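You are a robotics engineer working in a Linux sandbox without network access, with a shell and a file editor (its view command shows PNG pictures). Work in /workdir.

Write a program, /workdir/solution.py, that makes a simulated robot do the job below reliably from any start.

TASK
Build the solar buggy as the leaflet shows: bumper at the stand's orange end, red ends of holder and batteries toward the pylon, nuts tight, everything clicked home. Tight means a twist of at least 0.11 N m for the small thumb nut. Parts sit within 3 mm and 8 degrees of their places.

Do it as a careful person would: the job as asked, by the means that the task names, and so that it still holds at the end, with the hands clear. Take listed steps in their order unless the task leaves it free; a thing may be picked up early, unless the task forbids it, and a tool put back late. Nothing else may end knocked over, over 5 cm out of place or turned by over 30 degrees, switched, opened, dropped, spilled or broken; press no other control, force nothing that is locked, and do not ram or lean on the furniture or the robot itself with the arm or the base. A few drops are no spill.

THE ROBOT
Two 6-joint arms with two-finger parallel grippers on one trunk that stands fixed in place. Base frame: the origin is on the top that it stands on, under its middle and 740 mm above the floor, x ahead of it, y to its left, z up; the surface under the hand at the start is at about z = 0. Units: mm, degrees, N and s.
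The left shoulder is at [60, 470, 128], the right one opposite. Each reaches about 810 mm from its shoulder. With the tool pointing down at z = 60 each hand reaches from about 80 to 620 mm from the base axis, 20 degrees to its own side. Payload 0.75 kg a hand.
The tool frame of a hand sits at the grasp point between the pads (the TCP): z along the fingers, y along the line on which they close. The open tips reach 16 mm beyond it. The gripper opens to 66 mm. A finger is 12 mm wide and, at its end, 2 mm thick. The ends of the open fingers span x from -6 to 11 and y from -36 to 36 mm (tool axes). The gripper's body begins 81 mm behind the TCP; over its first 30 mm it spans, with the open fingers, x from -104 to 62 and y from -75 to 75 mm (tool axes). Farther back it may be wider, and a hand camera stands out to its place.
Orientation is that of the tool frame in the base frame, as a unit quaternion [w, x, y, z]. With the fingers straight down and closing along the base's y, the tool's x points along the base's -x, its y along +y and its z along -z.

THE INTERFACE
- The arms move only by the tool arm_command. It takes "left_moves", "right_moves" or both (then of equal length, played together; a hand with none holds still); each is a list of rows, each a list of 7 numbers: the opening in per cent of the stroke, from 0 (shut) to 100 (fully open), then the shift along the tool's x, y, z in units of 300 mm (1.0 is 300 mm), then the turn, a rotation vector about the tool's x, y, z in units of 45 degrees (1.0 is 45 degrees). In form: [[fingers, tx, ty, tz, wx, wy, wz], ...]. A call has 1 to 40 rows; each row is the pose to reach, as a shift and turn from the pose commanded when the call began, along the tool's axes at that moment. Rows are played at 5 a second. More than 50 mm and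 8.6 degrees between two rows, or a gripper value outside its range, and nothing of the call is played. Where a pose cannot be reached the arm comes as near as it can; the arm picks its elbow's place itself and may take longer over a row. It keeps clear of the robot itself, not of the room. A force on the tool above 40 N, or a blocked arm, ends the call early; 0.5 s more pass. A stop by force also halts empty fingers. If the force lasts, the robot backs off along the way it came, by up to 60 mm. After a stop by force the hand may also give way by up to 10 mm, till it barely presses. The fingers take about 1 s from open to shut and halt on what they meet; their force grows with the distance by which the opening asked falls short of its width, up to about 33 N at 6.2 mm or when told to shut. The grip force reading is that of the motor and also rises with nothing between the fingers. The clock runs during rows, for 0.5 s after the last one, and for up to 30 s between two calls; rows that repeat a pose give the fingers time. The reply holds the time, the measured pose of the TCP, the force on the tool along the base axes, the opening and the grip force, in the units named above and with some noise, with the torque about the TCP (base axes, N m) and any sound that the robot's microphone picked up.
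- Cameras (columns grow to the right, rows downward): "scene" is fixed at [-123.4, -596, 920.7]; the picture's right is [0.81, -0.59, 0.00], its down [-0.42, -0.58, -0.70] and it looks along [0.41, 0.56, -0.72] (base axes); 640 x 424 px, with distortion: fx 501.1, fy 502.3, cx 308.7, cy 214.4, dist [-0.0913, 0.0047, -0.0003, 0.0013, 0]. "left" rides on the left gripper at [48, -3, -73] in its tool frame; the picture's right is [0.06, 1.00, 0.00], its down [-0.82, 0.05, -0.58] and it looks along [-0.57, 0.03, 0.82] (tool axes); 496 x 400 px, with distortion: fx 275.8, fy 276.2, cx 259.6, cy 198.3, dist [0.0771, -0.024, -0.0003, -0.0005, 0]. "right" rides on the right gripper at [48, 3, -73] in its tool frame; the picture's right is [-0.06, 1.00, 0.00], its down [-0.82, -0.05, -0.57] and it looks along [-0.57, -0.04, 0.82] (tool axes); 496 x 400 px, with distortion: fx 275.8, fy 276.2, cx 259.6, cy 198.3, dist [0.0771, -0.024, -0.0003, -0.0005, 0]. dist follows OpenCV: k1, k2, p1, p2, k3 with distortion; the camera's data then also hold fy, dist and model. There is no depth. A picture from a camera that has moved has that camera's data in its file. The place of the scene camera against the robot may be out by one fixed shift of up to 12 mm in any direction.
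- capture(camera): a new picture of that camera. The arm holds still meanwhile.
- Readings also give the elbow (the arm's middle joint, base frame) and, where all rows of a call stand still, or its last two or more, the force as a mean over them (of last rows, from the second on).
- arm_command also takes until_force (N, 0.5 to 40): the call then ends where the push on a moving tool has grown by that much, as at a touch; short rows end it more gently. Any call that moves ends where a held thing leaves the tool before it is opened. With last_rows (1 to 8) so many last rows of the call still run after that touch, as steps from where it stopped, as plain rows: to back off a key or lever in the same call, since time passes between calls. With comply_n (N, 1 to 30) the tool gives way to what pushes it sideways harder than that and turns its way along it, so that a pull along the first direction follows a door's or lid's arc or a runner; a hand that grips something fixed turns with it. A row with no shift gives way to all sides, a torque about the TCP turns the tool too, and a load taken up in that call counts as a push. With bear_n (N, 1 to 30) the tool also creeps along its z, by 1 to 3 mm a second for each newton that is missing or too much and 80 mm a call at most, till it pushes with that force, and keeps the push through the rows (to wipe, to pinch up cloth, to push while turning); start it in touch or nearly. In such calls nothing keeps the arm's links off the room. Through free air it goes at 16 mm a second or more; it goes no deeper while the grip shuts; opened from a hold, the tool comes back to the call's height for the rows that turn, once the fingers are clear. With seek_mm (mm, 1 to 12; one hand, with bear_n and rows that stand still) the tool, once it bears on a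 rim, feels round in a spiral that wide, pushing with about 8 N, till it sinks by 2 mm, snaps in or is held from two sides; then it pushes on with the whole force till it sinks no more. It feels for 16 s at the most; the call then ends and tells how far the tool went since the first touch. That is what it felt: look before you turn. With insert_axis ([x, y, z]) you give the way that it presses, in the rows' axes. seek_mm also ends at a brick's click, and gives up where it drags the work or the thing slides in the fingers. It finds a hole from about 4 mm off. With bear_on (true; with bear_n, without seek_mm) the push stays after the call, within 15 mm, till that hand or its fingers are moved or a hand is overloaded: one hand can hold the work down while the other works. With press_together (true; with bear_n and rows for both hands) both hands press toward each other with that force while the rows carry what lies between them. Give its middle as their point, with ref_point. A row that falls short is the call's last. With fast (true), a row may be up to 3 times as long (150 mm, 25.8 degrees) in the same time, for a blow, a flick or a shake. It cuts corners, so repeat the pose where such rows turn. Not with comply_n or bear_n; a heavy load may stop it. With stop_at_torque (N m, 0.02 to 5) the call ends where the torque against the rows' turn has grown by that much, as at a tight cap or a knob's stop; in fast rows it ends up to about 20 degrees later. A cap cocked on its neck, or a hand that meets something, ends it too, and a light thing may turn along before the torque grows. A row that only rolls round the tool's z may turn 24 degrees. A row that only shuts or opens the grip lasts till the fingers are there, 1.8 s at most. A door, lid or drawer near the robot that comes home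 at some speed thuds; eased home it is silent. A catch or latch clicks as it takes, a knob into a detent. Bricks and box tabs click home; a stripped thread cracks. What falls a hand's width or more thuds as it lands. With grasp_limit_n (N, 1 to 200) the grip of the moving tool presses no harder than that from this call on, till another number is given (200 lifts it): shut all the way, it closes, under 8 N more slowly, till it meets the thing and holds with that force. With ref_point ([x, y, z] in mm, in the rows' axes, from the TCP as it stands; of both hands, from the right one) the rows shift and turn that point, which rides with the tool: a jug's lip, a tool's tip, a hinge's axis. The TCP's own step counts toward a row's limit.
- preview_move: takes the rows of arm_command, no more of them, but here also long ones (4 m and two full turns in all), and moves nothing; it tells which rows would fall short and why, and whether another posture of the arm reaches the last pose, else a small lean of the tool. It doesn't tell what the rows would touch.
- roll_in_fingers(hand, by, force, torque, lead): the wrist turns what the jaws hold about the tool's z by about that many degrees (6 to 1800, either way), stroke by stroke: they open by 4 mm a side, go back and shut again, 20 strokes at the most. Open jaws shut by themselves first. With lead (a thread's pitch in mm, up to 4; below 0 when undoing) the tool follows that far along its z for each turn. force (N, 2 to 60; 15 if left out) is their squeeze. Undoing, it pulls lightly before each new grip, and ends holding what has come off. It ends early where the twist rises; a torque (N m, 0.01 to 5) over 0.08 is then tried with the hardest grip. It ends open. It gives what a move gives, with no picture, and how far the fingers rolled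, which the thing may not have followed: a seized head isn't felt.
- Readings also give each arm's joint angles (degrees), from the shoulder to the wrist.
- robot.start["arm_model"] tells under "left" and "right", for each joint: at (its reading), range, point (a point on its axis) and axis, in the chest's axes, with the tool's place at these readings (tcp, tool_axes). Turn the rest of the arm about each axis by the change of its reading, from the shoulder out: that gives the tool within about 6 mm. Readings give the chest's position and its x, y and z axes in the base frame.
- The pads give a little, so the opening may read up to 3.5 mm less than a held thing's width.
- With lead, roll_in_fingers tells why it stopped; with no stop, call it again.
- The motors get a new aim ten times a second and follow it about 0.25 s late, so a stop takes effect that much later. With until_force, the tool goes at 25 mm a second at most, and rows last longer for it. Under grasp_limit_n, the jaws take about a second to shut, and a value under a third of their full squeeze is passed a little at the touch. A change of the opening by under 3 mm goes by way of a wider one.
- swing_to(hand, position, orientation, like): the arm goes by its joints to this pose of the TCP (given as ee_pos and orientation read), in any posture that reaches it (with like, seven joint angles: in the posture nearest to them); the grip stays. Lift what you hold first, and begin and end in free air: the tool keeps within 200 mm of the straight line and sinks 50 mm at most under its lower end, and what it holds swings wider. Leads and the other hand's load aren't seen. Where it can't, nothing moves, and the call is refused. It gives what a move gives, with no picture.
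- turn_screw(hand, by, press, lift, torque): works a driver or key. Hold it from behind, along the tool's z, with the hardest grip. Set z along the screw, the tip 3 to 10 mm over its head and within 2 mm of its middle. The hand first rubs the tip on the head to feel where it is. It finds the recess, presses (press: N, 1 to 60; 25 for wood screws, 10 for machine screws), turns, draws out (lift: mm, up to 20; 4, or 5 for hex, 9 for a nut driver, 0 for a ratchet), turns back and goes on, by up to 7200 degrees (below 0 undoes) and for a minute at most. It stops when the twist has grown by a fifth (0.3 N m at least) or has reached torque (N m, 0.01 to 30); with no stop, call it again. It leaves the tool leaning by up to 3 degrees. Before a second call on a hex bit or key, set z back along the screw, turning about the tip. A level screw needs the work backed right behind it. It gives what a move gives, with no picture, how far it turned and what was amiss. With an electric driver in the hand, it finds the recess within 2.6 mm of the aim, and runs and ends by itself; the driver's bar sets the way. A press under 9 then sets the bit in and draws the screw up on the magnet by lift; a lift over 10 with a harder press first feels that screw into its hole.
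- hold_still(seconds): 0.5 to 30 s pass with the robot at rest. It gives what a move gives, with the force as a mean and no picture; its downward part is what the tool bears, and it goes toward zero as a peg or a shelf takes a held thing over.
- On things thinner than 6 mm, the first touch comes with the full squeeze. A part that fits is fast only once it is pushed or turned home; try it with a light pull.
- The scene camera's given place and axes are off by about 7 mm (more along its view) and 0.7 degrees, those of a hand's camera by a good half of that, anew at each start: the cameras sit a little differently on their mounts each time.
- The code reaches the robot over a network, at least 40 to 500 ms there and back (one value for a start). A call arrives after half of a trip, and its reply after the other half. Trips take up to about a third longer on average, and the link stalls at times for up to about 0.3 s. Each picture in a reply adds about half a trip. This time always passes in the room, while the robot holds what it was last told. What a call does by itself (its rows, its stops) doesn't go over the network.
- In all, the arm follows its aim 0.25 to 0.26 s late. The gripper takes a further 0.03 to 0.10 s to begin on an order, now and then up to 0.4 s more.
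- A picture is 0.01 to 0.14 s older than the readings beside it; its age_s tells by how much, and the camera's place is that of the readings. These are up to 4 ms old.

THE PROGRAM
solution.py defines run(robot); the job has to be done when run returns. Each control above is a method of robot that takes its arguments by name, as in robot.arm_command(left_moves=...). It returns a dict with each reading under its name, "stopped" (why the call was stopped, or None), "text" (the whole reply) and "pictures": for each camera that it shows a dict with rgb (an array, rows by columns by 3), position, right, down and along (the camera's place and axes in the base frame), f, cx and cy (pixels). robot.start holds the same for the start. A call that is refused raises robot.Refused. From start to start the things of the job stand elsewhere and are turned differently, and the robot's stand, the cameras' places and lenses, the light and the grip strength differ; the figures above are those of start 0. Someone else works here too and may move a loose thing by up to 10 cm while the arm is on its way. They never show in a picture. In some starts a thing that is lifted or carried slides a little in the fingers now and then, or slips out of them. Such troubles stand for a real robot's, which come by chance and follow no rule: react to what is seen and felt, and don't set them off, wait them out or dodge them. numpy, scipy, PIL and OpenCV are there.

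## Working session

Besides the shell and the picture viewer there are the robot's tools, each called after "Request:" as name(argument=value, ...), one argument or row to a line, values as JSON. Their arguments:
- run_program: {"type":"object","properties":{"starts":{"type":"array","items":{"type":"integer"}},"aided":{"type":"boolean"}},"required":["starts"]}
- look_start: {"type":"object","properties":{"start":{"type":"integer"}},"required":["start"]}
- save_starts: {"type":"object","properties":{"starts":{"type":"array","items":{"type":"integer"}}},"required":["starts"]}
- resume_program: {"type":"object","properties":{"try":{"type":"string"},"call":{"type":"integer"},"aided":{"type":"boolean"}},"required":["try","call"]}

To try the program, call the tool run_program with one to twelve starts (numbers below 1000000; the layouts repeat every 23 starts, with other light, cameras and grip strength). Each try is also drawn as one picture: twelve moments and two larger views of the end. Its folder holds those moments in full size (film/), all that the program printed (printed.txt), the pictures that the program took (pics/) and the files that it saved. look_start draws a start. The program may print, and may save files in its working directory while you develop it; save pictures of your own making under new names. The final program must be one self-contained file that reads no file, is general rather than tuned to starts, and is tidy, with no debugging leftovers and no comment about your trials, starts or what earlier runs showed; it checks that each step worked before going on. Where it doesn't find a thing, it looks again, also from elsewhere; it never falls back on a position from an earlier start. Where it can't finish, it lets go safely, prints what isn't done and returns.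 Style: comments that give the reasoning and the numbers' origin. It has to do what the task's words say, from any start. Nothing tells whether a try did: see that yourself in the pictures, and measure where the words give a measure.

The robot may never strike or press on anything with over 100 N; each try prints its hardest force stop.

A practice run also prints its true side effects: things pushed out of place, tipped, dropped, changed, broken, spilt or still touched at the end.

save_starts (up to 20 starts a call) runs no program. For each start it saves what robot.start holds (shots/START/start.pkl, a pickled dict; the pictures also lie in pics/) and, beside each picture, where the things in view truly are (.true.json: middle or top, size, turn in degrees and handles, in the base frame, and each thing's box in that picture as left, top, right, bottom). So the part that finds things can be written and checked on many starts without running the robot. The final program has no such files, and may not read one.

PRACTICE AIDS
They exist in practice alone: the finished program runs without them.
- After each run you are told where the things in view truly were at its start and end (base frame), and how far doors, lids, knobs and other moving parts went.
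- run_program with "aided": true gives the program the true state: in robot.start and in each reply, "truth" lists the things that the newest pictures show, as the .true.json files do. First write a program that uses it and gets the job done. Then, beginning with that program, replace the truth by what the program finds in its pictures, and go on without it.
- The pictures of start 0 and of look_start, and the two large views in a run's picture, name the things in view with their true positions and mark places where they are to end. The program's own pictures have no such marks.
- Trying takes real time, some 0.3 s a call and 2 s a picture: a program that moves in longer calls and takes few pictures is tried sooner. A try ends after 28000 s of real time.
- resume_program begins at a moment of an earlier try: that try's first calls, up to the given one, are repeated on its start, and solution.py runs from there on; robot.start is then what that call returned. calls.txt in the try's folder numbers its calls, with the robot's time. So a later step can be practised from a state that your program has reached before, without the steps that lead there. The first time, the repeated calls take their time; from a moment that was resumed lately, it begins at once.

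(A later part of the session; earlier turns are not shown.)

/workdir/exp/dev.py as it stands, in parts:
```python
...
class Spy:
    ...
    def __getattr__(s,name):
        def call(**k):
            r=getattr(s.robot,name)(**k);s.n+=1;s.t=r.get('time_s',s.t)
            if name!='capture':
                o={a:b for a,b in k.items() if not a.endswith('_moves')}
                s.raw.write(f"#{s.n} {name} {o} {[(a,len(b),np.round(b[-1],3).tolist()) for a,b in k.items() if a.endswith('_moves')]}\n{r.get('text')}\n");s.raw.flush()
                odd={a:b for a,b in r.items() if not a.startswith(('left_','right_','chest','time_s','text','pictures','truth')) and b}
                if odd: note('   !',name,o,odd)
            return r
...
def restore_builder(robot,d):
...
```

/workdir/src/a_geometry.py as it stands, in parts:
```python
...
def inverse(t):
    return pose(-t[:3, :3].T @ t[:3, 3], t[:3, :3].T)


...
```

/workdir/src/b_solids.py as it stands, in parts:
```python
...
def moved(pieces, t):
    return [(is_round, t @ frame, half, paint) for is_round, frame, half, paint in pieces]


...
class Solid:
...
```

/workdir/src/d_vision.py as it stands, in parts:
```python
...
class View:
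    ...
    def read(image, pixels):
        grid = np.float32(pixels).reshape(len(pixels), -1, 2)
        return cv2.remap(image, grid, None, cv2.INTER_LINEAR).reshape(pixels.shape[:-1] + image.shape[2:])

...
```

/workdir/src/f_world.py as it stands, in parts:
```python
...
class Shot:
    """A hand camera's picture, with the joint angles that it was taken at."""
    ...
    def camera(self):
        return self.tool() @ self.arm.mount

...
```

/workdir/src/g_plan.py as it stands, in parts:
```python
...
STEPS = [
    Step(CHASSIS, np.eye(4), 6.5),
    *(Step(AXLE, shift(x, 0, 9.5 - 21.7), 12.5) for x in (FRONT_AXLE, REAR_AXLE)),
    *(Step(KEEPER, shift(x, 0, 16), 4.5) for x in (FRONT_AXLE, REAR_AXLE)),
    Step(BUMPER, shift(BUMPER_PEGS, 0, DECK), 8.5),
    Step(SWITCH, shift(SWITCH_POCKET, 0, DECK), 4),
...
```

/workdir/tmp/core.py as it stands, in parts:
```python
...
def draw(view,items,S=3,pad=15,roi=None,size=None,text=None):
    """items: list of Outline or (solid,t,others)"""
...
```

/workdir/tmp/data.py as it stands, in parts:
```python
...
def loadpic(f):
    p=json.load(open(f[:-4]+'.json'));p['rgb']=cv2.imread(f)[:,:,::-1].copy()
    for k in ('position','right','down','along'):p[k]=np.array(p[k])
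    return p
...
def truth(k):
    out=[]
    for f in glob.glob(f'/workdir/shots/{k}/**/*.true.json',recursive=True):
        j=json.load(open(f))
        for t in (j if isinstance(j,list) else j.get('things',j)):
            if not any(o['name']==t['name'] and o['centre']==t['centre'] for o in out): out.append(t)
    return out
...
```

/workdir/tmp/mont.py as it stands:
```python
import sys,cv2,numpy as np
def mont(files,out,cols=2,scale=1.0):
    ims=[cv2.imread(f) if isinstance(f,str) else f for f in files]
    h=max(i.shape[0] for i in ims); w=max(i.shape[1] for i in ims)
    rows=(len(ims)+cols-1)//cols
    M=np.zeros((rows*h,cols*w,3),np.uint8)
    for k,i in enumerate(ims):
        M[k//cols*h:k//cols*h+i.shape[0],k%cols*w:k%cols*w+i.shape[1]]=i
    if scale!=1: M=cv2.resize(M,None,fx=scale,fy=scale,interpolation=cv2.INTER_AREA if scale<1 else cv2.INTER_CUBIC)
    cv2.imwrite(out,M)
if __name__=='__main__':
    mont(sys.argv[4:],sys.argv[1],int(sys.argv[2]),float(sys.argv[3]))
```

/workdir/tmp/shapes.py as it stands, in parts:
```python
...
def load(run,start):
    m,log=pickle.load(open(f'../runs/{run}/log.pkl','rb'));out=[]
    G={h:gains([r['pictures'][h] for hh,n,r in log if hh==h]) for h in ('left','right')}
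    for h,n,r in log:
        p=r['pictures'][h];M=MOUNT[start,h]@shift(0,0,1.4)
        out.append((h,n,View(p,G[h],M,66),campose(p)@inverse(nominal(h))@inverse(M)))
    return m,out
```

```bash
cd /workdir; cat tmp/core.py tmp/shapes.py; ls tmp runs runs/014*
```

```text
# loads the source parts into one namespace for offline work
import glob,os,pickle,sys,json,time
_here=os.path.dirname(os.path.abspath(__file__))
for _f in sorted(glob.glob(_here+'/../src/[a-y]_*.py')):
    exec(compile(open(_f).read(),_f,'exec'))
STATE=None
exec(open(_here+'/../exp/dev.py').read())
np.set_printoptions(precision=2,suppress=True,linewidth=200)
from mont import mont
def rgbof(view):
    return np.clip(view.features@np.linalg.inv(TO_FEATURES).T,0,255).astype(np.uint8)
def draw(view,items,S=3,pad=15,roi=None,size=None,text=None):
    """items: list of Outline or (solid,t,others)"""
    ol=[o if isinstance(o,Outline) else Outline.of(view,o[0],o[1],o[2] if len(o)>2 else (),2.0) for o in items]
    im=rgbof(view)[:,:,::-1]
    if roi is None:
        px=np.concatenate([o.pixels.reshape(-1,2) for o in ol[:1]]+[np.zeros((0,2))])
        if not len(px): px=np.array([[0,0],[495,399]])
        lo=np.maximum(px.min(0)-pad,0).astype(int);hi=np.minimum(px.max(0)+pad,[496,400]).astype(int)
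    else: lo,hi=np.array(roi[:2]),np.array(roi[2:])
    if size: S=size/max(hi-lo)
    im=cv2.resize(np.ascontiguousarray(im[lo[1]:hi[1],lo[0]:hi[0]]),None,fx=S,fy=S,interpolation=cv2.INTER_CUBIC)
    for k,o in enumerate(ol):
        for p in o.pixels.reshape(-1,2):
            q=((p-lo+0.5)*S-0.5).round().astype(int)
            cv2.rectangle(im,(q[0],q[1]),(q[0]+int(S>2.5),q[1]+int(S>2.5)),[(255,0,255),(0,255,255),(0,255,0),(255,255,0)][k%4],-1)
    if text: cv2.putText(im,text,(3,12),0,0.42,(0,0,255),1)
    return im
def campose(p): 
    return pose(p['position'],Rotation.from_matrix(np.array([p['right'],p['down'],p['along']],float).T).as_matrix())
from core import *
import core

class P(dict):
    __getattr__=dict.__getitem__
def ring(x,hx,hy,w,z,paint):
    return moved(mirrored(box((hx-w,hx),hy,z,paint),'x')+mirrored(box(hx-w,(hy-w,hy),z,paint),'y'),shift(x))
def chassis(p):
    o=box(116,29,(0,p.t),'teal')+box((p.o0,p.o1),p.oy,(p.t,p.t+.04),'orange')
    o+=mirrored(rod('z',(p.bx,p.by),(p.t,p.bz),p.br,'teal')+box(p.rx,(p.ry,29),(p.t,p.rz),'teal')+box((p.c0,p.c1),(p.cy0,p.cy1),(p.t,p.t+.04),'orange'),'y')
    for ax in (p.af,p.ar):
        o+=moved(mirrored(box((p.k0,p.k1),(p.ky0,p.ky1),(p.t,p.kz),'teal'),'xy')+rod('z',(p.px,p.py),(p.kz,p.pz),p.pr,'teal')+rod('z',(-p.px,-p.py),(p.kz,p.pz),p.pr,'teal'),shift(ax))
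    o+=ring(p.sx,p.shx,p.shy,p.sw,(p.t,p.sz),'teal')+ring(p.yx,p.yhx,p.yhy,p.sw,(p.t,p.yz),'teal')
    o+=moved(mirrored(rod('z',(p.hx,0),(p.t,p.hz),p.br,'teal')+rod('z',(p.post,0),(p.t,p.tz),p.postr,'teal')+rod('z',(p.post,0),(p.tz,p.top),p.postr,'steel'),'x'),shift(p.mid))
    return o
def stand(p):
    o=box((-p.L,p.ox),p.W,(0,p.h),'wood')+box((p.ox,p.L),p.W,(0,p.h),'orange')
    for s,c in ((1,'orange'),(-1,'grey')):
        o+=box((s*p.e0,s*p.e1),p.y1,(p.h,p.h2),c)+mirrored(box((s*p.r0,s*p.e0),(p.y0,p.y1),(p.h,p.h2),c),'y')+box((s*p.L,s*p.tx),p.ty,(0,2),'steel')
    return o
def axle(p):
    return moved(rod('y',(0,0),p.sl,p.sr,'yellow')+rod('y',(0,0),p.w0,p.ar,'steel')+mirrored(rod('y',(0,0),(p.w0,p.w1),p.R,'black')+rod('y',(0,0),(p.w0-.05,p.w1+.05),p.hr,'yellow'),'y'),shift(z=21.7))
def keeper(p): return box(p.x,28,(0,p.z),'blue')+bore(p.hx,p.hy,p.z,p.r)+bore(-p.hx,-p.hy,p.z,p.r)
def bumper(p): return box(p.x,28,(0,p.z),'orange')+mirrored(bore(0,p.hy,p.z,p.r),'y')
def switch(p): return box(p.x,11,(0,p.z),'black')+box(p.rx,p.ry,(p.z,p.rz),'red')
def holder(p):
    o=box(p.x,25,(0,p.t),'black')+mirrored(box((p.b0,p.b1),p.by,(p.t,p.bz),'black')+bore(p.hx,0,p.bz,p.r),'x')
    o+=mirrored(box((p.s0,p.e0),(p.sy,25),(p.t,p.sz),'black'),'xy')
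    o+=mirrored(box((p.e0,p.x),(p.ey0,p.ey1),(p.t,p.ez),'black')+box((-p.r0,-p.r1),(p.ey0,p.ey1),(p.rz0,p.rz),'red')+box((p.px-p.pl,p.px+p.pl),(p.py-p.pw,p.py+p.pw),(p.t,p.t+.04),'white')+box((p.px-p.pw,p.px+p.pw),(p.py-p.pl,p.py+p.pl),(p.t,p.t+.04),'white'),'y')
    return o
def battery(p): return rod('x',(0,7.1),(-p.L,p.a),p.r,'green')+rod('x',(0,7.1),(p.a,p.b),p.r,'red')
def spacer(p): return rod('z',(0,0),(0,36),p.r,'pink')+bore(0,0,36,p.hr)
def nut(p): return rod('z',(0,0),(0,p.z),10.5,'orange')+bore(0,0,p.z,p.hr)
def panel(p):
    o=box(52,p.y,(0,p.z),'black')+mirrored(bore(p.hx,0,p.z,p.r),'x')+box(p.cx,p.cy,(p.z,p.z+.02),'cell')
    return o+mirrored(box((p.l0-p.lw,p.l0+p.lw),(1,p.cy-1),(p.z,p.z+.06),'white')+box((p.l1-p.lw,p.l1+p.lw),(1,p.cy-1),(p.z,p.z+.06),'white'),'xy')
def motor(p):
    o=[]
    for a,b,c in ((p.x0,p.x1,'slate'),(p.x1,p.x2,'black')):
        o+=box((a,b),p.fy,(0,15),c)+mirrored(rod('x',(10-p.r,7.5),(a,b),p.r,c),'y')
    return o+rod('x',(0,7.5),(p.b0,p.x0),p.br,'brass')+rod('x',(0,7.5),(p.s0,p.b0),1,'white')+mirrored(box((p.v0,p.v1),(p.vy0,p.vy1),(15,15.04),'hole'),'y')
def clip(p): return box(p.x,p.y,(p.z0,p.z),'yellow')+mirrored(box(p.x,(p.y0,p.y),(0,p.z0),'yellow'),'y')
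def pylon(p):
    return box(p.fx,p.fy,(0,p.fz),'white')+box(p.cx,p.cy,(p.fz,p.p0),'white')+box(p.px,p.py,(p.p0,p.p1),'white')+mirrored(box((p.ax,p.px),(p.ay,p.py),(p.p1,67),'white')+box((p.bx,p.px),(p.by,p.ay),(p.p1,p.bz),'white'),'xy')
PAR=dict(
 chassis=P(t=3,o0=99,o1=115.5,oy=28.5,bx=107,by=16,bz=11,br=2.3,rx=35,ry=26.5,rz=11,c0=-53,c1=52,cy0=7,cy1=9.5,af=83,ar=-92,k0=4,k1=12,ky0=20,ky1=28,kz=14,px=8.5,py=24,pz=19,pr=1.8,sx=60,shx=8.5,shy=13.5,sw=2.2,sz=8,yx=-65,yhx=12,yhy=15,yz=9,hx=19,hz=11,post=40,postr=2.4,tz=44,top=54.5,mid=0),
 stand=P(L=119,W=32,h=20,ox=90,e0=117,e1=119.5,y0=29.7,y1=32,h2=25,r0=58,tx=135,ty=8),
 axle=P(sl=17,sr=5.2,w0=36,w1=45.5,ar=1.6,R=21.7,hr=14),keeper=P(x=12,z=10,hx=8.5,hy=24,r=2.3),bumper=P(x=7,z=14,hy=16,r=2.8),switch=P(x=6,z=16,rx=4.5,ry=8,rz=18),
 holder=P(x=29,t=2.5,b0=12,b1=26,by=7,bz=9,hx=19,r=2.8,s0=14,e0=26.5,sy=22.5,sz=10,ey0=7.5,ey1=23,ez=16,r0=26.5,r1=29.5,rz0=2.5,rz=18,px=-17,py=15,pl=4,pw=1),
 battery=P(L=25,a=14,b=24,r=7.1),spacer=P(r=7,hr=3),nut=P(z=13,hr=2.8),panel=P(y=28,z=4,hx=40,r=3,cx=33,cy=25,l0=8,l1=24,lw=.5),
 motor=P(x0=-11,x1=9,x2=14,fy=6,r=7.4,b0=-14,br=3,s0=-22,v0=-2,v1=5,vy0=1.7,vy1=3.7),clip=P(x=6,y=14,y0=11.5,z0=17,z=20),
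 pylon=P(fx=9.5,fy=12,fz=7,cx=6,cy=7,p0=58,p1=62,px=16,py=14,ax=7,ay=10.5,bx=13,by=6,bz=67))
if os.path.exists('par.pkl'):
    for k,v in pickle.load(open('par.pkl','rb')).items(): PAR[k].update({a:b for a,b in v.items() if a in PAR[k]})
def save(): pickle.dump({k:dict(v) for k,v in PAR.items()},open('par.pkl','wb'))
def solid(n): return Solid(globals()[n](PAR[n]))
def shapefit(name,obs,fixed=(),its=(3,3,2,2,1.5,1.5,1,1,1),sig=1.5):
    """obs: list of [view,T,prior,cov]"""
    par=PAR[name];keys=[k for k in par if k not in fixed];f=globals()[name];v0=np.array([par[k] for k in keys],float)
    for wd in its:
        S=Solid(f(par));Sd=[Solid(f(P({**par,k:par[k]+.01}))) for k in keys];nk=len(keys)
        n=nk+6*len(obs);H=np.zeros((n,n));b=np.zeros(n);Q=[]
        for gi,ob in enumerate(obs):
            view,T,pr,C=ob;o=Outline.of(view,S,T,(),2.0);pt=o.points[:,1]
            loc=np.einsum('mij,nmi->nmj',S.frames[:,:3,:3],pt[:,None]-S.frames[:,:3,3]);u=loc/S.halves
            e=abs(abs(loc)-S.halves);out=np.maximum(abs(loc)-S.halves,0).sum(2)
            d=np.where(S.round,abs(np.hypot(loc[...,0],loc[...,1])-S.halves[:,0]),np.sort(e,2)[...,:2].sum(2))+out
            pc=d.argmin(1);u=u[np.arange(len(pt)),pc]
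            Jp=o.jacobian(T)
            Js=np.array([((np.einsum('nij,nj->ni',s.frames[pc,:3,:3],u*s.halves[pc])+s.frames[pc,:3,3]-pt)*Jp[:,:3]).sum(1)/.01 for s in Sd]).T
            off,st=o.candidates(2*wd+1);near=st*np.exp(-.5*(off/wd)**2);tot=near.sum(1);w=o.weights()*tot/(tot+.25)*2;r=(near*off).sum(1)/(tot+1e-9)
            Q.append(o.weights()@near.max(1)/o.weights().sum())
            idx=np.r_[:nk,nk+6*gi+np.arange(6)];Jm=np.c_[Js,Jp];H[np.ix_(idx,idx)]+=Jm.T*w@Jm;b[idx]+=Jm.T@(w*r)
            K=np.linalg.inv(C);i6=idx[-6:];H[np.ix_(i6,i6)]+=K;b[i6]+=K@twist_between(T,pr)
        H[:nk,:nk]+=np.eye(nk)/sig**2;b[:nk]+=(v0-np.array([par[k] for k in keys]))/sig**2
        d=np.linalg.solve(H,b)
        for k,x in zip(keys,d):par[k]+=x
        for gi,ob in enumerate(obs):ob[1]=twisted(ob[1],d[nk+6*gi:][:6])
    sd=np.sqrt(np.diag(np.linalg.inv(H)))
    print(name,np.array(Q),' '.join(f'{k}={par[k]:.1f}'+('?' if s>.35 else '') for k,s in zip(keys,sd)))
MOUNT=pickle.load(open('mounts.pkl','rb'))
def nominal(h):
    s=1 if h=='left' else -1
    return pose([47.7,-2.85*s,-73.2],Rotation.from_matrix(np.array([[0.06*s,0.9982,0],[-0.8169,0.049*s,-0.5746],[-0.5736,0.0347*s,0.8184]]).T).as_matrix())
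def gains(pics):
    a=np.concatenate([p['rgb'][:140:3,::3].reshape(-1,3) for p in pics]).astype(float);a=a[a.mean(1)>np.percentile(a.mean(1),30)]
    return 1/np.median(a/a.mean(1)[:,None],0)
def load(run,start):
    m,log=pickle.load(open(f'../runs/{run}/log.pkl','rb'));out=[]
    G={h:gains([r['pictures'][h] for hh,n,r in log if hh==h]) for h in ('left','right')}
    for h,n,r in log:
        p=r['pictures'][h];M=MOUNT[start,h]@shift(0,0,1.4)
        out.append((h,n,View(p,G[h],M,66),campose(p)@inverse(nominal(h))@inverse(M)))
    return m,out
runs:
002_start6
003_start0
004_start0
005_start0
006_start0
006_start6
007_start0
007_start3
007_start9
008_start0
008_start1
009_start0
009_start2
010_start0
010_start2
011_start0
011_start2
012_start0
012_start1
012_start2
012_start3
012_start4
012_start5
012_start6
012_start7
012_start8
012_start9
013_start10
013_start11
013_start12
013_start13
013_start14
013_start15
013_start16
013_start17
013_start18
013_start19
014_start0

runs/014_start0:
calls.txt
film
film.png
log.txt
pics
printed.txt
raw.txt
recs.pkl
solution.py
state_0.pkl
state_1.pkl
state_2.pkl
state_3.pkl
state_4.pkl
state_5.pkl
state_6.pkl
state_7.pkl

tmp:
ba0.pkl
ba6.pkl
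c1.py
c2.py
cal.pkl
cam.py
cams.pkl
chart.pkl
core.py
data.py
dry.py
fake.py
fing.py
fing2.py
kin.py
m.png
m1.png
m2.png
mont.py
mounts.pkl
obs.pkl
par.pkl
plot.py
s1.py
s2.py
s3.py
s4.py
s5.py
s6.py
s7.py
shapes.py
show.py
v1.py
v2.py
v3.py
v4.py
v5.py
w1.py
w2.py
w3.py
w4.py
w5.py
w6.py
x1.py
x2.py
x3.py
x4.py
x5.py
x6.py
```

```bash
cd /workdir && sed -i "s/('left_','right_','chest'/('left','right','chest'/" exp/dev.py && grep -v "joints allow" runs/014_start0/log.txt | cut -c1-150 | grep -E "=====|seated|base|in hand" | head -90; cat tmp/mont.py; cat tmp/data.py
```

```text
50 ===== 0 chassis t 100 real 93
60 in hand 0.64 1235 [-0.06 -0.03 -0.08] [ 0.09 -0.17  0.05]
63 in hand 0.66 1235 [0.04 0.   0.  ] [0.02 0.   0.01]
63 base 0.80 78 [ 0.64 -0.1   0.44] [0.33 0.19 0.01]
70 seated 0.74 0.74 [0.06 0.   0.09] [0.02 0.   0.  ]
70 ===== 1 axle t 171 real 141
85 in hand 0.56 120 [-0.35 -0.91 -0.81] [0.17 1.23 0.48]
89 in hand 0.50 113 [ 0.19  0.17 -0.42] [0.   0.28 0.14]
89 base 0.75 697 [-0.1  -0.33  1.44] [ 0.14 -0.08  0.13]
92 in hand 0.40 160 [ 0.34  0.   -0.57] [-0.09  0.62  0.31]
92 base 0.69 533 [ 0.1  -0.26  1.39] [0.31 0.09 0.13]
97 seated 0.57 0.39 [ 0.78 -1.47 -4.8 ] [-0.35 -2.49 -0.22]
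97 ===== 2 axle t 235 real 195
108 in hand 0.51 150 [-0.58  0.27 -0.42] [ 0.    0.41 -0.71]
110 in hand 0.45 143 [ 0.52 -0.7  -1.19] [-0.02  1.65  0.51]
110 base 0.71 443 [-1.26 -0.36  0.91] [0.12 0.32 0.06]
114 in hand 0.47 139 [ 0.36 -0.01 -0.59] [-0.18  0.37  0.14]
114 base 0.64 365 [-0.99 -0.43  1.04] [-0.21  0.12  0.33]
119 seated 0.51 0.43 [ 0.03  1.63 -0.77] [ 3.23 -0.73 -0.09]
119 ===== 3 keeper t 293 real 245
132 in hand 0.80 108 [-0.06 -0.04  0.38] [ 0.52  0.18 -0.22]
148 in hand 0.82 74 [-0.08  0.06  0.28] [-0.16  0.01  0.09]
152 in hand 0.91 74 [ 0.12 -0.01 -0.12] [-0.26 -0.05 -0.14]
152 base 0.58 769 [ 0.81 -0.17  1.17] [ 0.8   0.17 -0.21]
157 in hand 0.69 75 [ 0.17  0.11 -0.6 ] [-0.18  0.24  0.32]
157 base 0.54 609 [ 0.88 -0.6   1.34] [ 1.49  0.53 -0.34]
160 in hand 0.69 75 [ 0.08  0.02 -0.2 ] [-0.01  0.08  0.05]
160 base 0.54 598 [ 0.93 -1.08  1.21] [ 1.48  0.92 -0.12]
165 seated 0.63 0.70 [-0.26 -1.08 -0.74] [-1.7   1.7  -0.07]
165 ===== 4 keeper t 408 real 328
180 in hand 0.89 140 [-0.27  0.05  0.39] [-0.29 -0.56 -0.26]
197 in hand 0.83 108 [-0.31  0.04  0.53] [-0.18 -0.14  0.16]
200 in hand 0.86 111 [-0.02 -0.02 -0.35] [-0.44  0.26 -0.03]
200 base 0.61 508 [-1.1  -0.68  0.3 ] [-0.13  0.35  0.11]
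205 in hand 0.71 109 [-0.1   0.02 -0.26] [-0.14 -0.28  0.02]
205 base 0.56 405 [-0.13 -0.27  0.74] [ 1.09 -1.52  0.48]
210 in hand 0.66 109 [ 0.17  0.04 -0.3 ] [-0.08 -0.08  0.11]
210 base 0.56 403 [-0.46 -0.38  1.02] [ 1.33 -1.44  0.39]
213 in hand 0.68 109 [ 0.03  0.   -0.1 ] [0.14 0.05 0.04]
213 base 0.52 412 [-0.15 -0.71  0.72] [ 0.76 -1.4   0.14]
218 seated 0.61 0.90 [0.13 0.2  0.98] [-1.47 -1.05  0.21]
218 ===== 5 bumper t 544 real 409
229 in hand 0.79 78 [-0.03  0.    0.45] [ 0.05 -0.79  0.02]
247 in hand 0.87 90 [0.38 0.06 0.35] [-0.28 -0.52 -0.44]
251 in hand 0.76 92 [-0.03 -0.05  0.05] [0.16 0.72 0.23]
251 base 0.47 366 [ 1.15  0.02 -0.59] [ 1.06 -0.02 -0.48]
254 in hand 0.79 92 [ 0.34  0.02 -0.15] [-0.43  5.29 -0.61]
254 base 0.40 438 [ 0.97  0.55 -0.14] [ 1.43  0.13 -0.69]
259 seated 0.43 0.80 [0.   0.51 6.26] [-0.48  0.92 -1.13]
259 ===== 6 switch t 642 real 465
269 in hand 0.86 54 [-0.1  -0.11  0.13] [ 0.06 -0.11  0.07]
273 in hand 0.70 54 [-0.17 -0.05  0.42] [0.06 0.62 0.17]
273 base 0.55 1133 [ 0.79  1.2  -0.41] [ 0.13  2.14 -0.22]
279 in hand 0.77 46 [ 0.47 -0.03  0.36] [0.12 4.17 0.04]
279 base 0.52 946 [ 1.09  1.2  -0.16] [-0.13  1.3  -0.28]
284 seated 0.56 0.59 [2.24 0.91 1.85] [ 4.49 -7.56 -1.37]
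284 ===== 7 holder t 703 real 502
296 in hand 0.61 209 [ 1.05  0.07 -0.2 ] [ 0.53  0.23 -1.78]
import sys,cv2,numpy as np
def mont(files,out,cols=2,scale=1.0):
    ims=[cv2.imread(f) if isinstance(f,str) else f for f in files]
    h=max(i.shape[0] for i in ims); w=max(i.shape[1] for i in ims)
    rows=(len(ims)+cols-1)//cols
    M=np.zeros((rows*h,cols*w,3),np.uint8)
    for k,i in enumerate(ims):
        M[k//cols*h:k//cols*h+i.shape[0],k%cols*w:k%cols*w+i.shape[1]]=i
    if scale!=1: M=cv2.resize(M,None,fx=scale,fy=scale,interpolation=cv2.INTER_AREA if scale<1 else cv2.INTER_CUBIC)
    cv2.imwrite(out,M)
if __name__=='__main__':
    mont(sys.argv[4:],sys.argv[1],int(sys.argv[2]),float(sys.argv[3]))
from core import *
def nominal(h):
    s=1 if h=='left' else -1
    return pose([47.7,-2.85*s,-73.2],Rotation.from_matrix(np.array([[0.06*s,0.9982,0],[-0.8169,0.049*s,-0.5746],[-0.5736,0.0347*s,0.8184]]).T).as_matrix())
class Rb:
    def __init__(s,k): s.start=pickle.load(open(f'/workdir/shots/{k}/start.pkl','rb'))
def loadpic(f):
    p=json.load(open(f[:-4]+'.json'));p['rgb']=cv2.imread(f)[:,:,::-1].copy()
    for k in ('position','right','down','along'):p[k]=np.array(p[k])
    return p
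def survey(k):
    rb=Rb(k)
    if k>=10: return rb,pickle.load(open(f'/workdir/runs/013_start{k}/log.pkl','rb'))[1]
    arms={n:Arm(rb,n) for n in ('left','right')};log=[]
    for f in sorted(glob.glob(f'/workdir/runs/012_start{k}/pics/*.png'))[3:]:
        h='left' if 'left' in f else 'right';p=loadpic(f)
        log.append((h,arms[h].solve(campose(p)@inverse(nominal(h))),p))
    return rb,log
def truth(k):
    out=[]
    for f in glob.glob(f'/workdir/shots/{k}/**/*.true.json',recursive=True):
        j=json.load(open(f))
        for t in (j if isinstance(j,list) else j.get('things',j)):
            if not any(o['name']==t['name'] and o['centre']==t['centre'] for o in out): out.append(t)
    return out
if __name__=='__main__':
    print(truth(0)[:3]);print([len(truth(k)) for k in range(20)])
    ims=[]
    for k in range(0,20):
        rb,log=survey(k)
        best=[]
        for h,q,p in log:
            r=p['rgb'].astype(float);m=((r[...,2]>r[...,1]*1.5)&(r[...,0]>r[...,1]*1.25)&(r[...,2]>50)).astype(np.uint8)
            n,l,s,c=cv2.connectedComponentsWithStats(m)
            if n>1:
                i=1+s[1:,4].argmax();x,y,w,hh,a=s[i]
                if x>5 and y>5 and x+w<490 and y+hh<395: best.append((a,p['rgb'][max(0,y-8):y+hh+8,max(0,x-8):x+w+8]))
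        best.sort(key=lambda b:-b[0]);im=best[0][1][::-1,::-1,::-1];s=300/max(im.shape);ims.append(cv2.resize(im,None,fx=s,fy=s,interpolation=cv2.INTER_CUBIC))
    mont(ims[:18],'m.png',6)
NAMES={'buggy chassis':'chassis','wheel axle':'axle','panel spacer':'spacer','roof panel':'panel','buggy motor':'motor','axle keeper':'keeper','bumper':'bumper','twin cell holder':'holder','solar battery':'battery','switch block':'switch','small thumb nut':'nut','motor pylon':'pylon','saddle clip':'clip'}
KINDS={k.name:k for k in PARTS+[STAND]}
def truepose(t):
    k=KINDS[NAMES[t['name']]];yaw=t['yaw']+{'motor':90}.get(k.name,0)
    T=on_table(*t["centre"][:2],yaw)@k.rests[0].pose
    return k,(T@shift(3.8) if k.name=='motor' else T)
```

```bash
cd /workdir/tmp && cat >> core.py <<'EOF'
def runrecs(run):
    """records of a run with rebuilt shots"""
    from data import loadpic
    d=glob.glob(f'/workdir/runs/{run}*')[0]
    st=pickle.load(open(sorted(glob.glob(d+'/state_*.pkl'))[0],'rb'));b=restore_builder(None,st);arms={a.name:a for a in b.arms}
    out=[];shots={}
    for r in pickle.load(open(d+'/recs.pkl','rb')):
        if 'arm' in r:
            f=glob.glob(f"{d}/pics/{r['n']:03d}_{r['arm']}.png")
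            if f and r['n'] not in shots: shots[r['n']]=Shot(arms[r['arm']],r['q'],r['gap'],loadpic(f[0]))
        r['shot']=shots.get(r['n']);out.append(r)
    return b,out
def assembly(n): return Solid([p for s in STEPS[:n] for p in moved(s.kind.pieces,s.seat)])
EOF
cat > y1.py <<'EOF'
from core import *
b,R=runrecs('014')
ims=[]
for r in R:
    if r['what']=='seated' and r['n'] in (70,97,119,259):
        s=r['shot'];ims.append(draw(s.view,[(assembly(r['built']),inverse(s.camera())@r['frame'])],S=1.9,roi=(0,0,496,400),text=str(r['n'])))
mont(ims,'m.png',2)
EOF
python3 y1.py
```

```text
Traceback (most recent call last):
  File "/workdir/tmp/y1.py", line 6, in <module>
    s=r['shot'];ims.append(draw(s.view,[(assembly(r['built']),inverse(s.camera())@r['frame'])],S=1.9,roi=(0,0,496,400),text=str(r['n'])))
                                ^^^^^^
AttributeError: 'NoneType' object has no attribute 'view'
```

View /workdir/tmp/m.png

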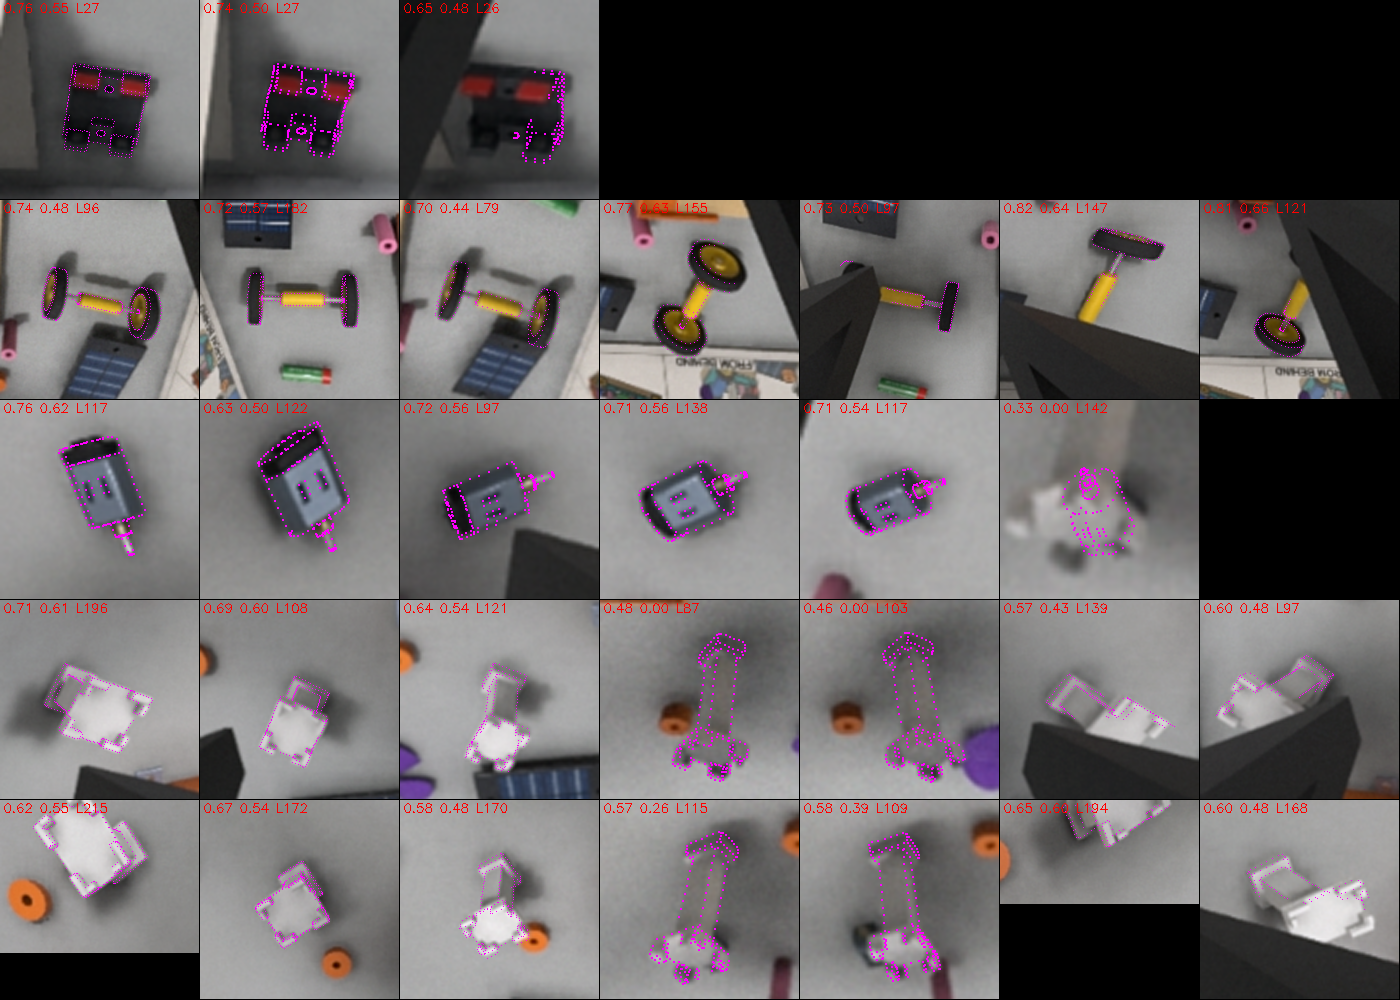

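```bash
cd /workdir && ls runs/014_start0/pics | tr '\n' ' ' | cut -c1-1200; sed -n 55,72p runs/014_start0/calls.txt | cut -c1-120
```

```text
000_left.json 000_left.png 000_right.json 000_right.png 000_scene.json 000_scene.png 008_left.json 008_left.png 010_left.json 010_left.png 013_left.json 013_left.png 015_left.json 015_left.png 018_left.json 018_left.png 020_left.json 020_left.png 023_left.json 023_left.png 025_left.json 025_left.png 028_left.json 028_left.png 030_left.json 030_left.png 033_left.json 033_left.png 037_right.json 037_right.png 040_right.json 040_right.png 042_right.json 042_right.png 045_right.json 045_right.png 047_right.json 047_right.png 050_right.json 050_right.png 053_right.json 053_right.png 055_right.json 055_right.png 058_right.json 058_right.png 060_right.json 060_right.png 063_right.json 063_right.png 068_right.json 068_right.png 070_right.json 070_right.png 078_right.json 078_right.png 082_right.json 082_right.png 090_right.json 090_right.png 095_right.json 095_right.png 097_right.json 097_right.png 108_right.json 108_right.png 113_right.json 113_right.png 117_right.json 117_right.png 122_right.json 122_right.png 126_left.json 126_left.png 129_left.json 129_left.png 136_left.json 136_left.png 138_left.json 138_left.png 143_left.json 143_left.png 149_left.json 149_left.png 153_left.json 153_
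55 137.9 s arm_command
56 141.1 s arm_command
57 143.7 s arm_command
58 145.5 s arm_command
59 148.0 s arm_command
60 148.4 s capture
61 151.6 s arm_command
62 154.0 s arm_command
63 154.6 s capture
64 157.2 s arm_command
65 160.3 s arm_command
66 163.0 s arm_command
67 166.3 s arm_command
68 168.0 s arm_command
69 171.1 s arm_command
70 171.5 s capture
71 177.3 s arm_command
72 180.9 s arm_command
```

```bash
cd /workdir/tmp && python3 - <<'EOF'
s=open('core.py').read()
s=s.replace("""            f=glob.glob(f"{d}/pics/{r['n']:03d}_{r['arm']}.png")\n""","""            f=pics[caps.index(r['n']):][:1] if r['n'] in caps else []\n""")
s=s.replace("    out=[];shots={}\n","""    out=[];shots={}
    caps=[int(l.split()[0]) for l in open(d+'/calls.txt') if 'capture' in l];pics=[f for f in sorted(glob.glob(d+'/pics/*.png'),key=lambda f:int(os.path.basename(f).split('_')[0])) if '/000_' not in f]
    caps=caps[len(caps)-len(pics):]
""")
open('core.py','w').write(s)
EOF
grep -c capture ../runs/014_start0/calls.txt; ls ../runs/014_start0/pics/*.png | wc -l; python3 y1.py
```

```text
79
82
```

View /workdir/tmp/m.png

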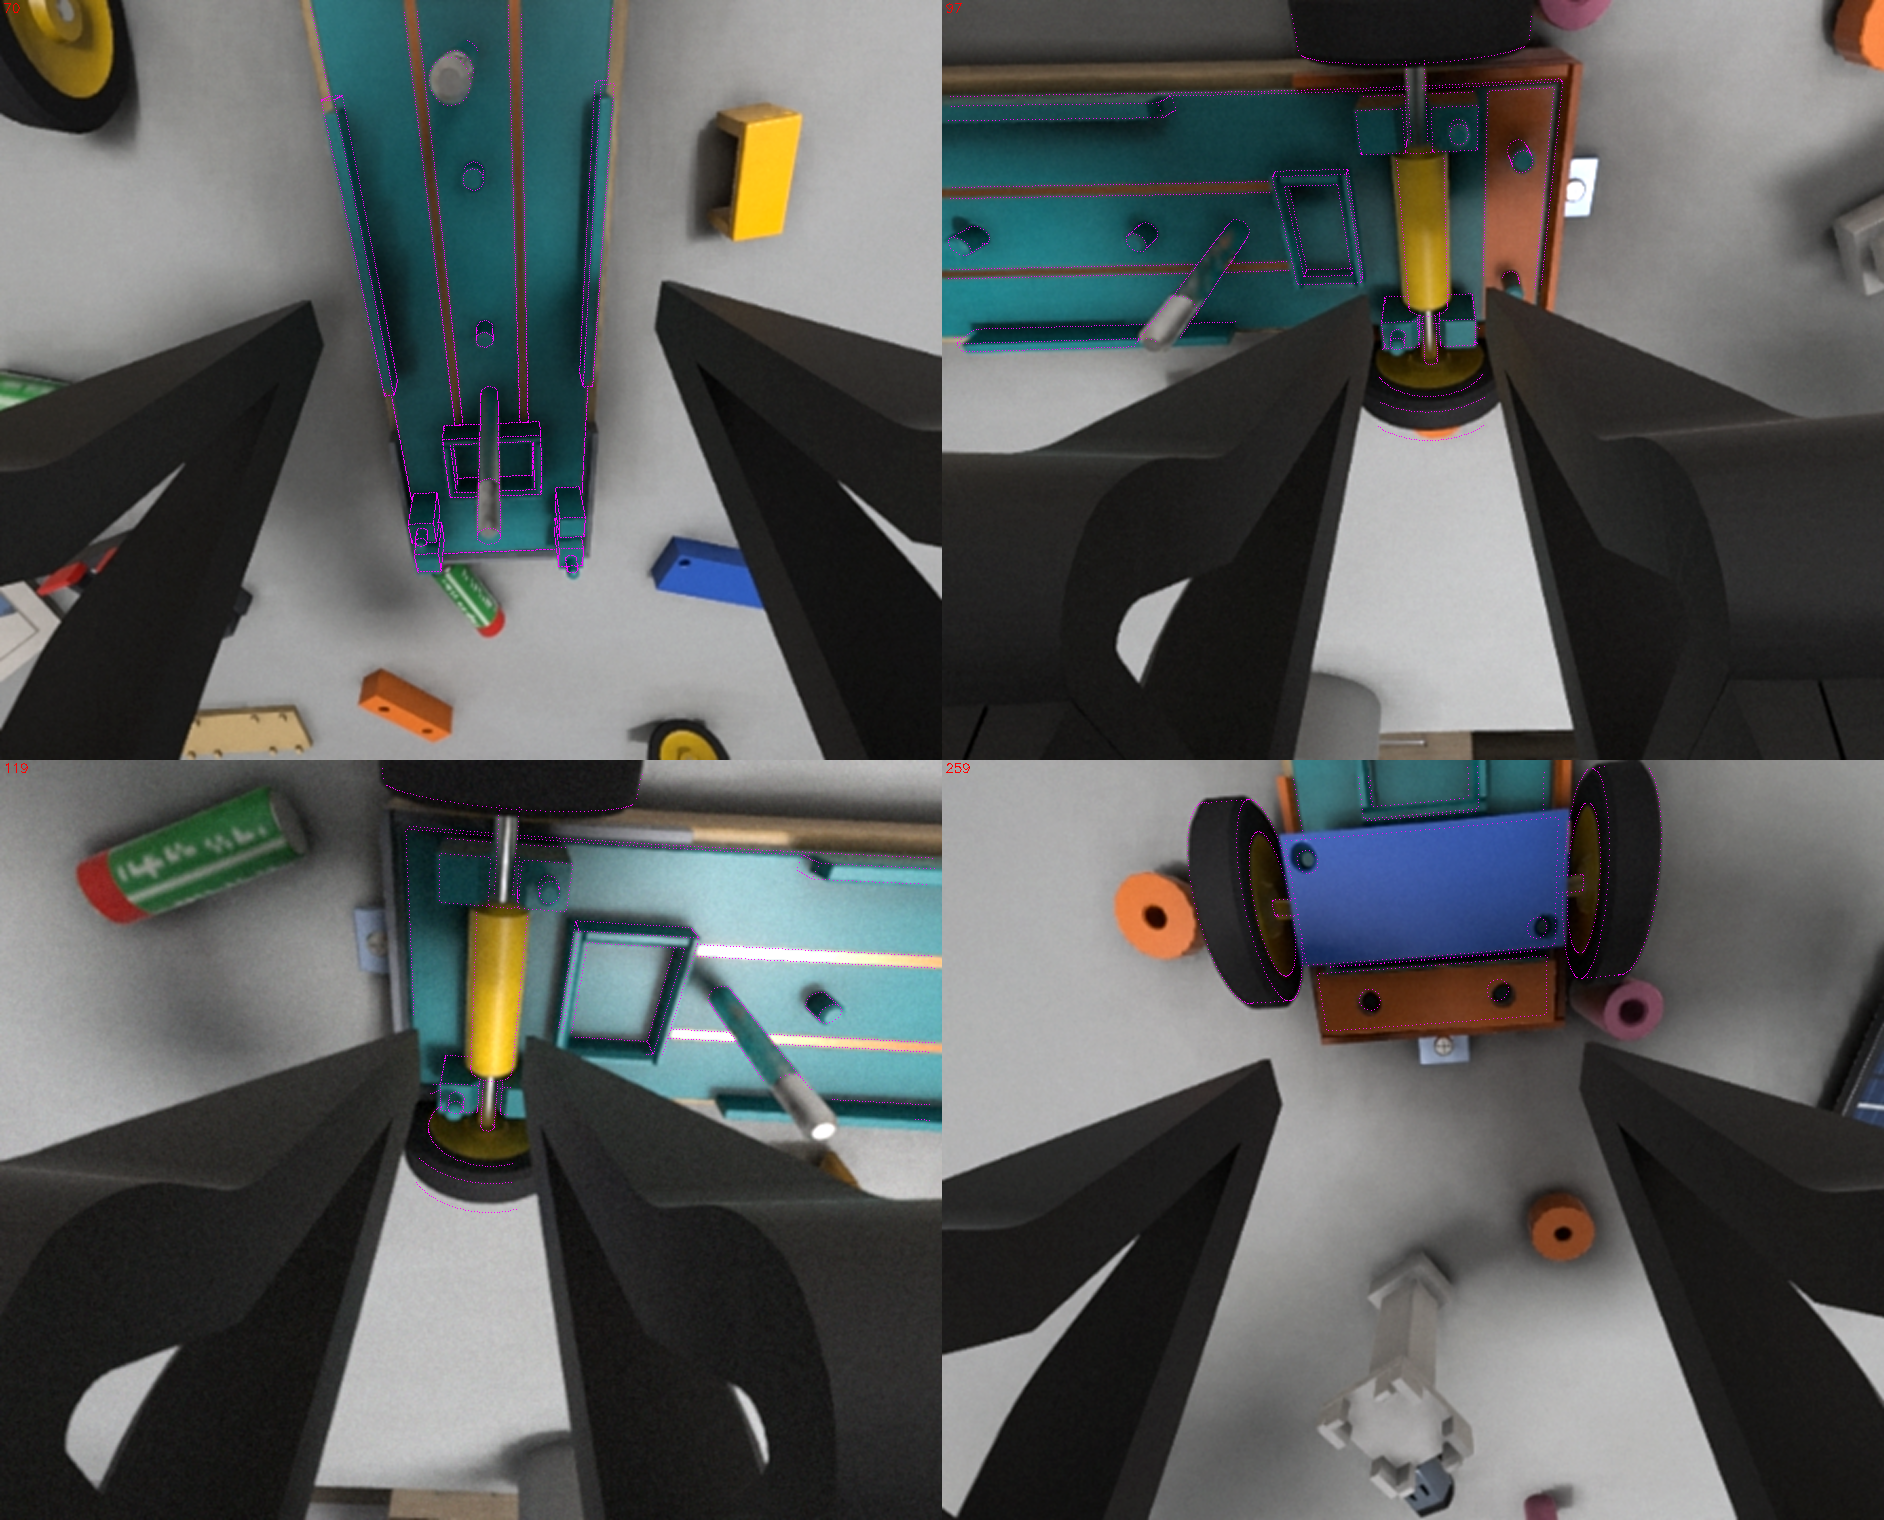

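```bash
cd /workdir/tmp && python3 - <<'EOF'
from data import *
seen={}
for k in range(3):
    for t in truth(k):
        if t['name'] not in seen:
            seen[t['name']]=1;print({a:b for a,b in t.items() if a not in('box',)})
EOF
cat ../runs/014_start0/printed.txt | cut -c1-300 | head; ls /workdir/pics /workdir/start0/pics
```

```text
{'name': 'buggy chassis', 'centre': [131.0, -4.0, 28.0], 'size': [232.0, 58.0, 55.0], 'yaw': -107.0, 'tilt': 0, 'foot_top_z': [0.0, 55.0]}
{'name': 'wheel axle', 'centre': [457.0, -68.0, 22.0], 'size': [44.0, 91.0, 43.0], 'yaw': 79.0, 'tilt': 0, 'foot_top_z': [0.0, 43.0]}
{'name': 'panel spacer', 'centre': [381.0, -124.0, 18.0], 'size': [14.0, 14.0, 36.0], 'yaw': -143.0, 'tilt': 0, 'foot_top_z': [0.0, 36.0]}
{'name': 'roof panel', 'centre': [475.0, -174.0, 14.0], 'size': [104.0, 56.0, 4.0], 'yaw': -101.0, 'tilt': 0, 'foot_top_z': [12.0, 16.0]}
{'name': 'buggy motor', 'centre': [310.0, -315.0, 8.0], 'size': [20.0, 15.0, 40.0], 'yaw': -155.0, 'tilt': 90, 'foot_top_z': [0.0, 15.0]}
{'name': 'axle keeper', 'centre': [239.0, 150.0, 5.0], 'size': [24.0, 56.0, 10.0], 'yaw': -107.0, 'tilt': 0, 'foot_top_z': [0.0, 10.0]}
{'name': 'bumper', 'centre': [392.0, 253.0, 7.0], 'size': [14.0, 56.0, 14.0], 'yaw': -142.0, 'tilt': 0, 'foot_top_z': [0.0, 14.0]}
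{'name': 'twin cell holder', 'centre': [485.0, 143.0, 9.0], 'size': [59.0, 50.0, 18.0], 'yaw': 113.0, 'tilt': 0, 'foot_top_z': [0.0, 18.0]}
{'name': 'solar battery', 'centre': [470.0, 45.0, 7.0], 'size': [50.0, 14.0, 14.0], 'yaw': -18.0, 'tilt': 0, 'foot_top_z': [0.0, 14.0]}
{'name': 'switch block', 'centre': [529.0, -280.0, 9.0], 'size': [12.0, 22.0, 18.0], 'yaw': -120.0, 'tilt': 0, 'foot_top_z': [0.0, 18.0]}
{'name': 'small thumb nut', 'centre': [261.0, -95.0, 7.0], 'size': [21.0, 21.0, 13.0], 'yaw': -117.0, 'tilt': 0, 'foot_top_z': [0.0, 13.0]}
/workdir/pics:

/workdir/start0/pics:
000_left.json
000_left.png
000_right.json
000_right.png
000_scene.json
000_scene.png
```

```bash
cd /workdir/tmp && python3 - <<'EOF'
from data import *
seen={}
for k in range(20):
    for t in truth(k):
        if t['name'] not in seen:
            seen[t['name']]=1
            if k>=3:print(k,{a:b for a,b in t.items() if a not in('box',)})
print(list(seen))
EOF
ls /workdir/shots/0 /workdir/shots/0/*; ls /workdir/runs/014_start0/film
```

```text
5 {'name': 'motor pylon', 'centre': [282.0, -171.0, 34.0], 'size': [32.0, 28.0, 67.0], 'yaw': 61.0, 'tilt': 0, 'foot_top_z': [0.0, 67.0]}
['buggy chassis', 'wheel axle', 'panel spacer', 'roof panel', 'buggy motor', 'axle keeper', 'bumper', 'twin cell holder', 'solar battery', 'switch block', 'small thumb nut', 'motor pylon']
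/workdir/shots/0/start.pkl

/workdir/shots/0:
pics
start.pkl

/workdir/shots/0/pics:
000_left.json
000_left.png
000_left.true.json
000_right.json
000_right.png
000_right.true.json
000_scene.json
000_scene.png
000_scene.true.json
00_0s.png
01_25s.png
02_54s.png
03_95s.png
04_145s.png
05_187s.png
06_236s.png
07_293s.png
08_367s.png
09_516s.png
10_639s.png
11_767s.png
```

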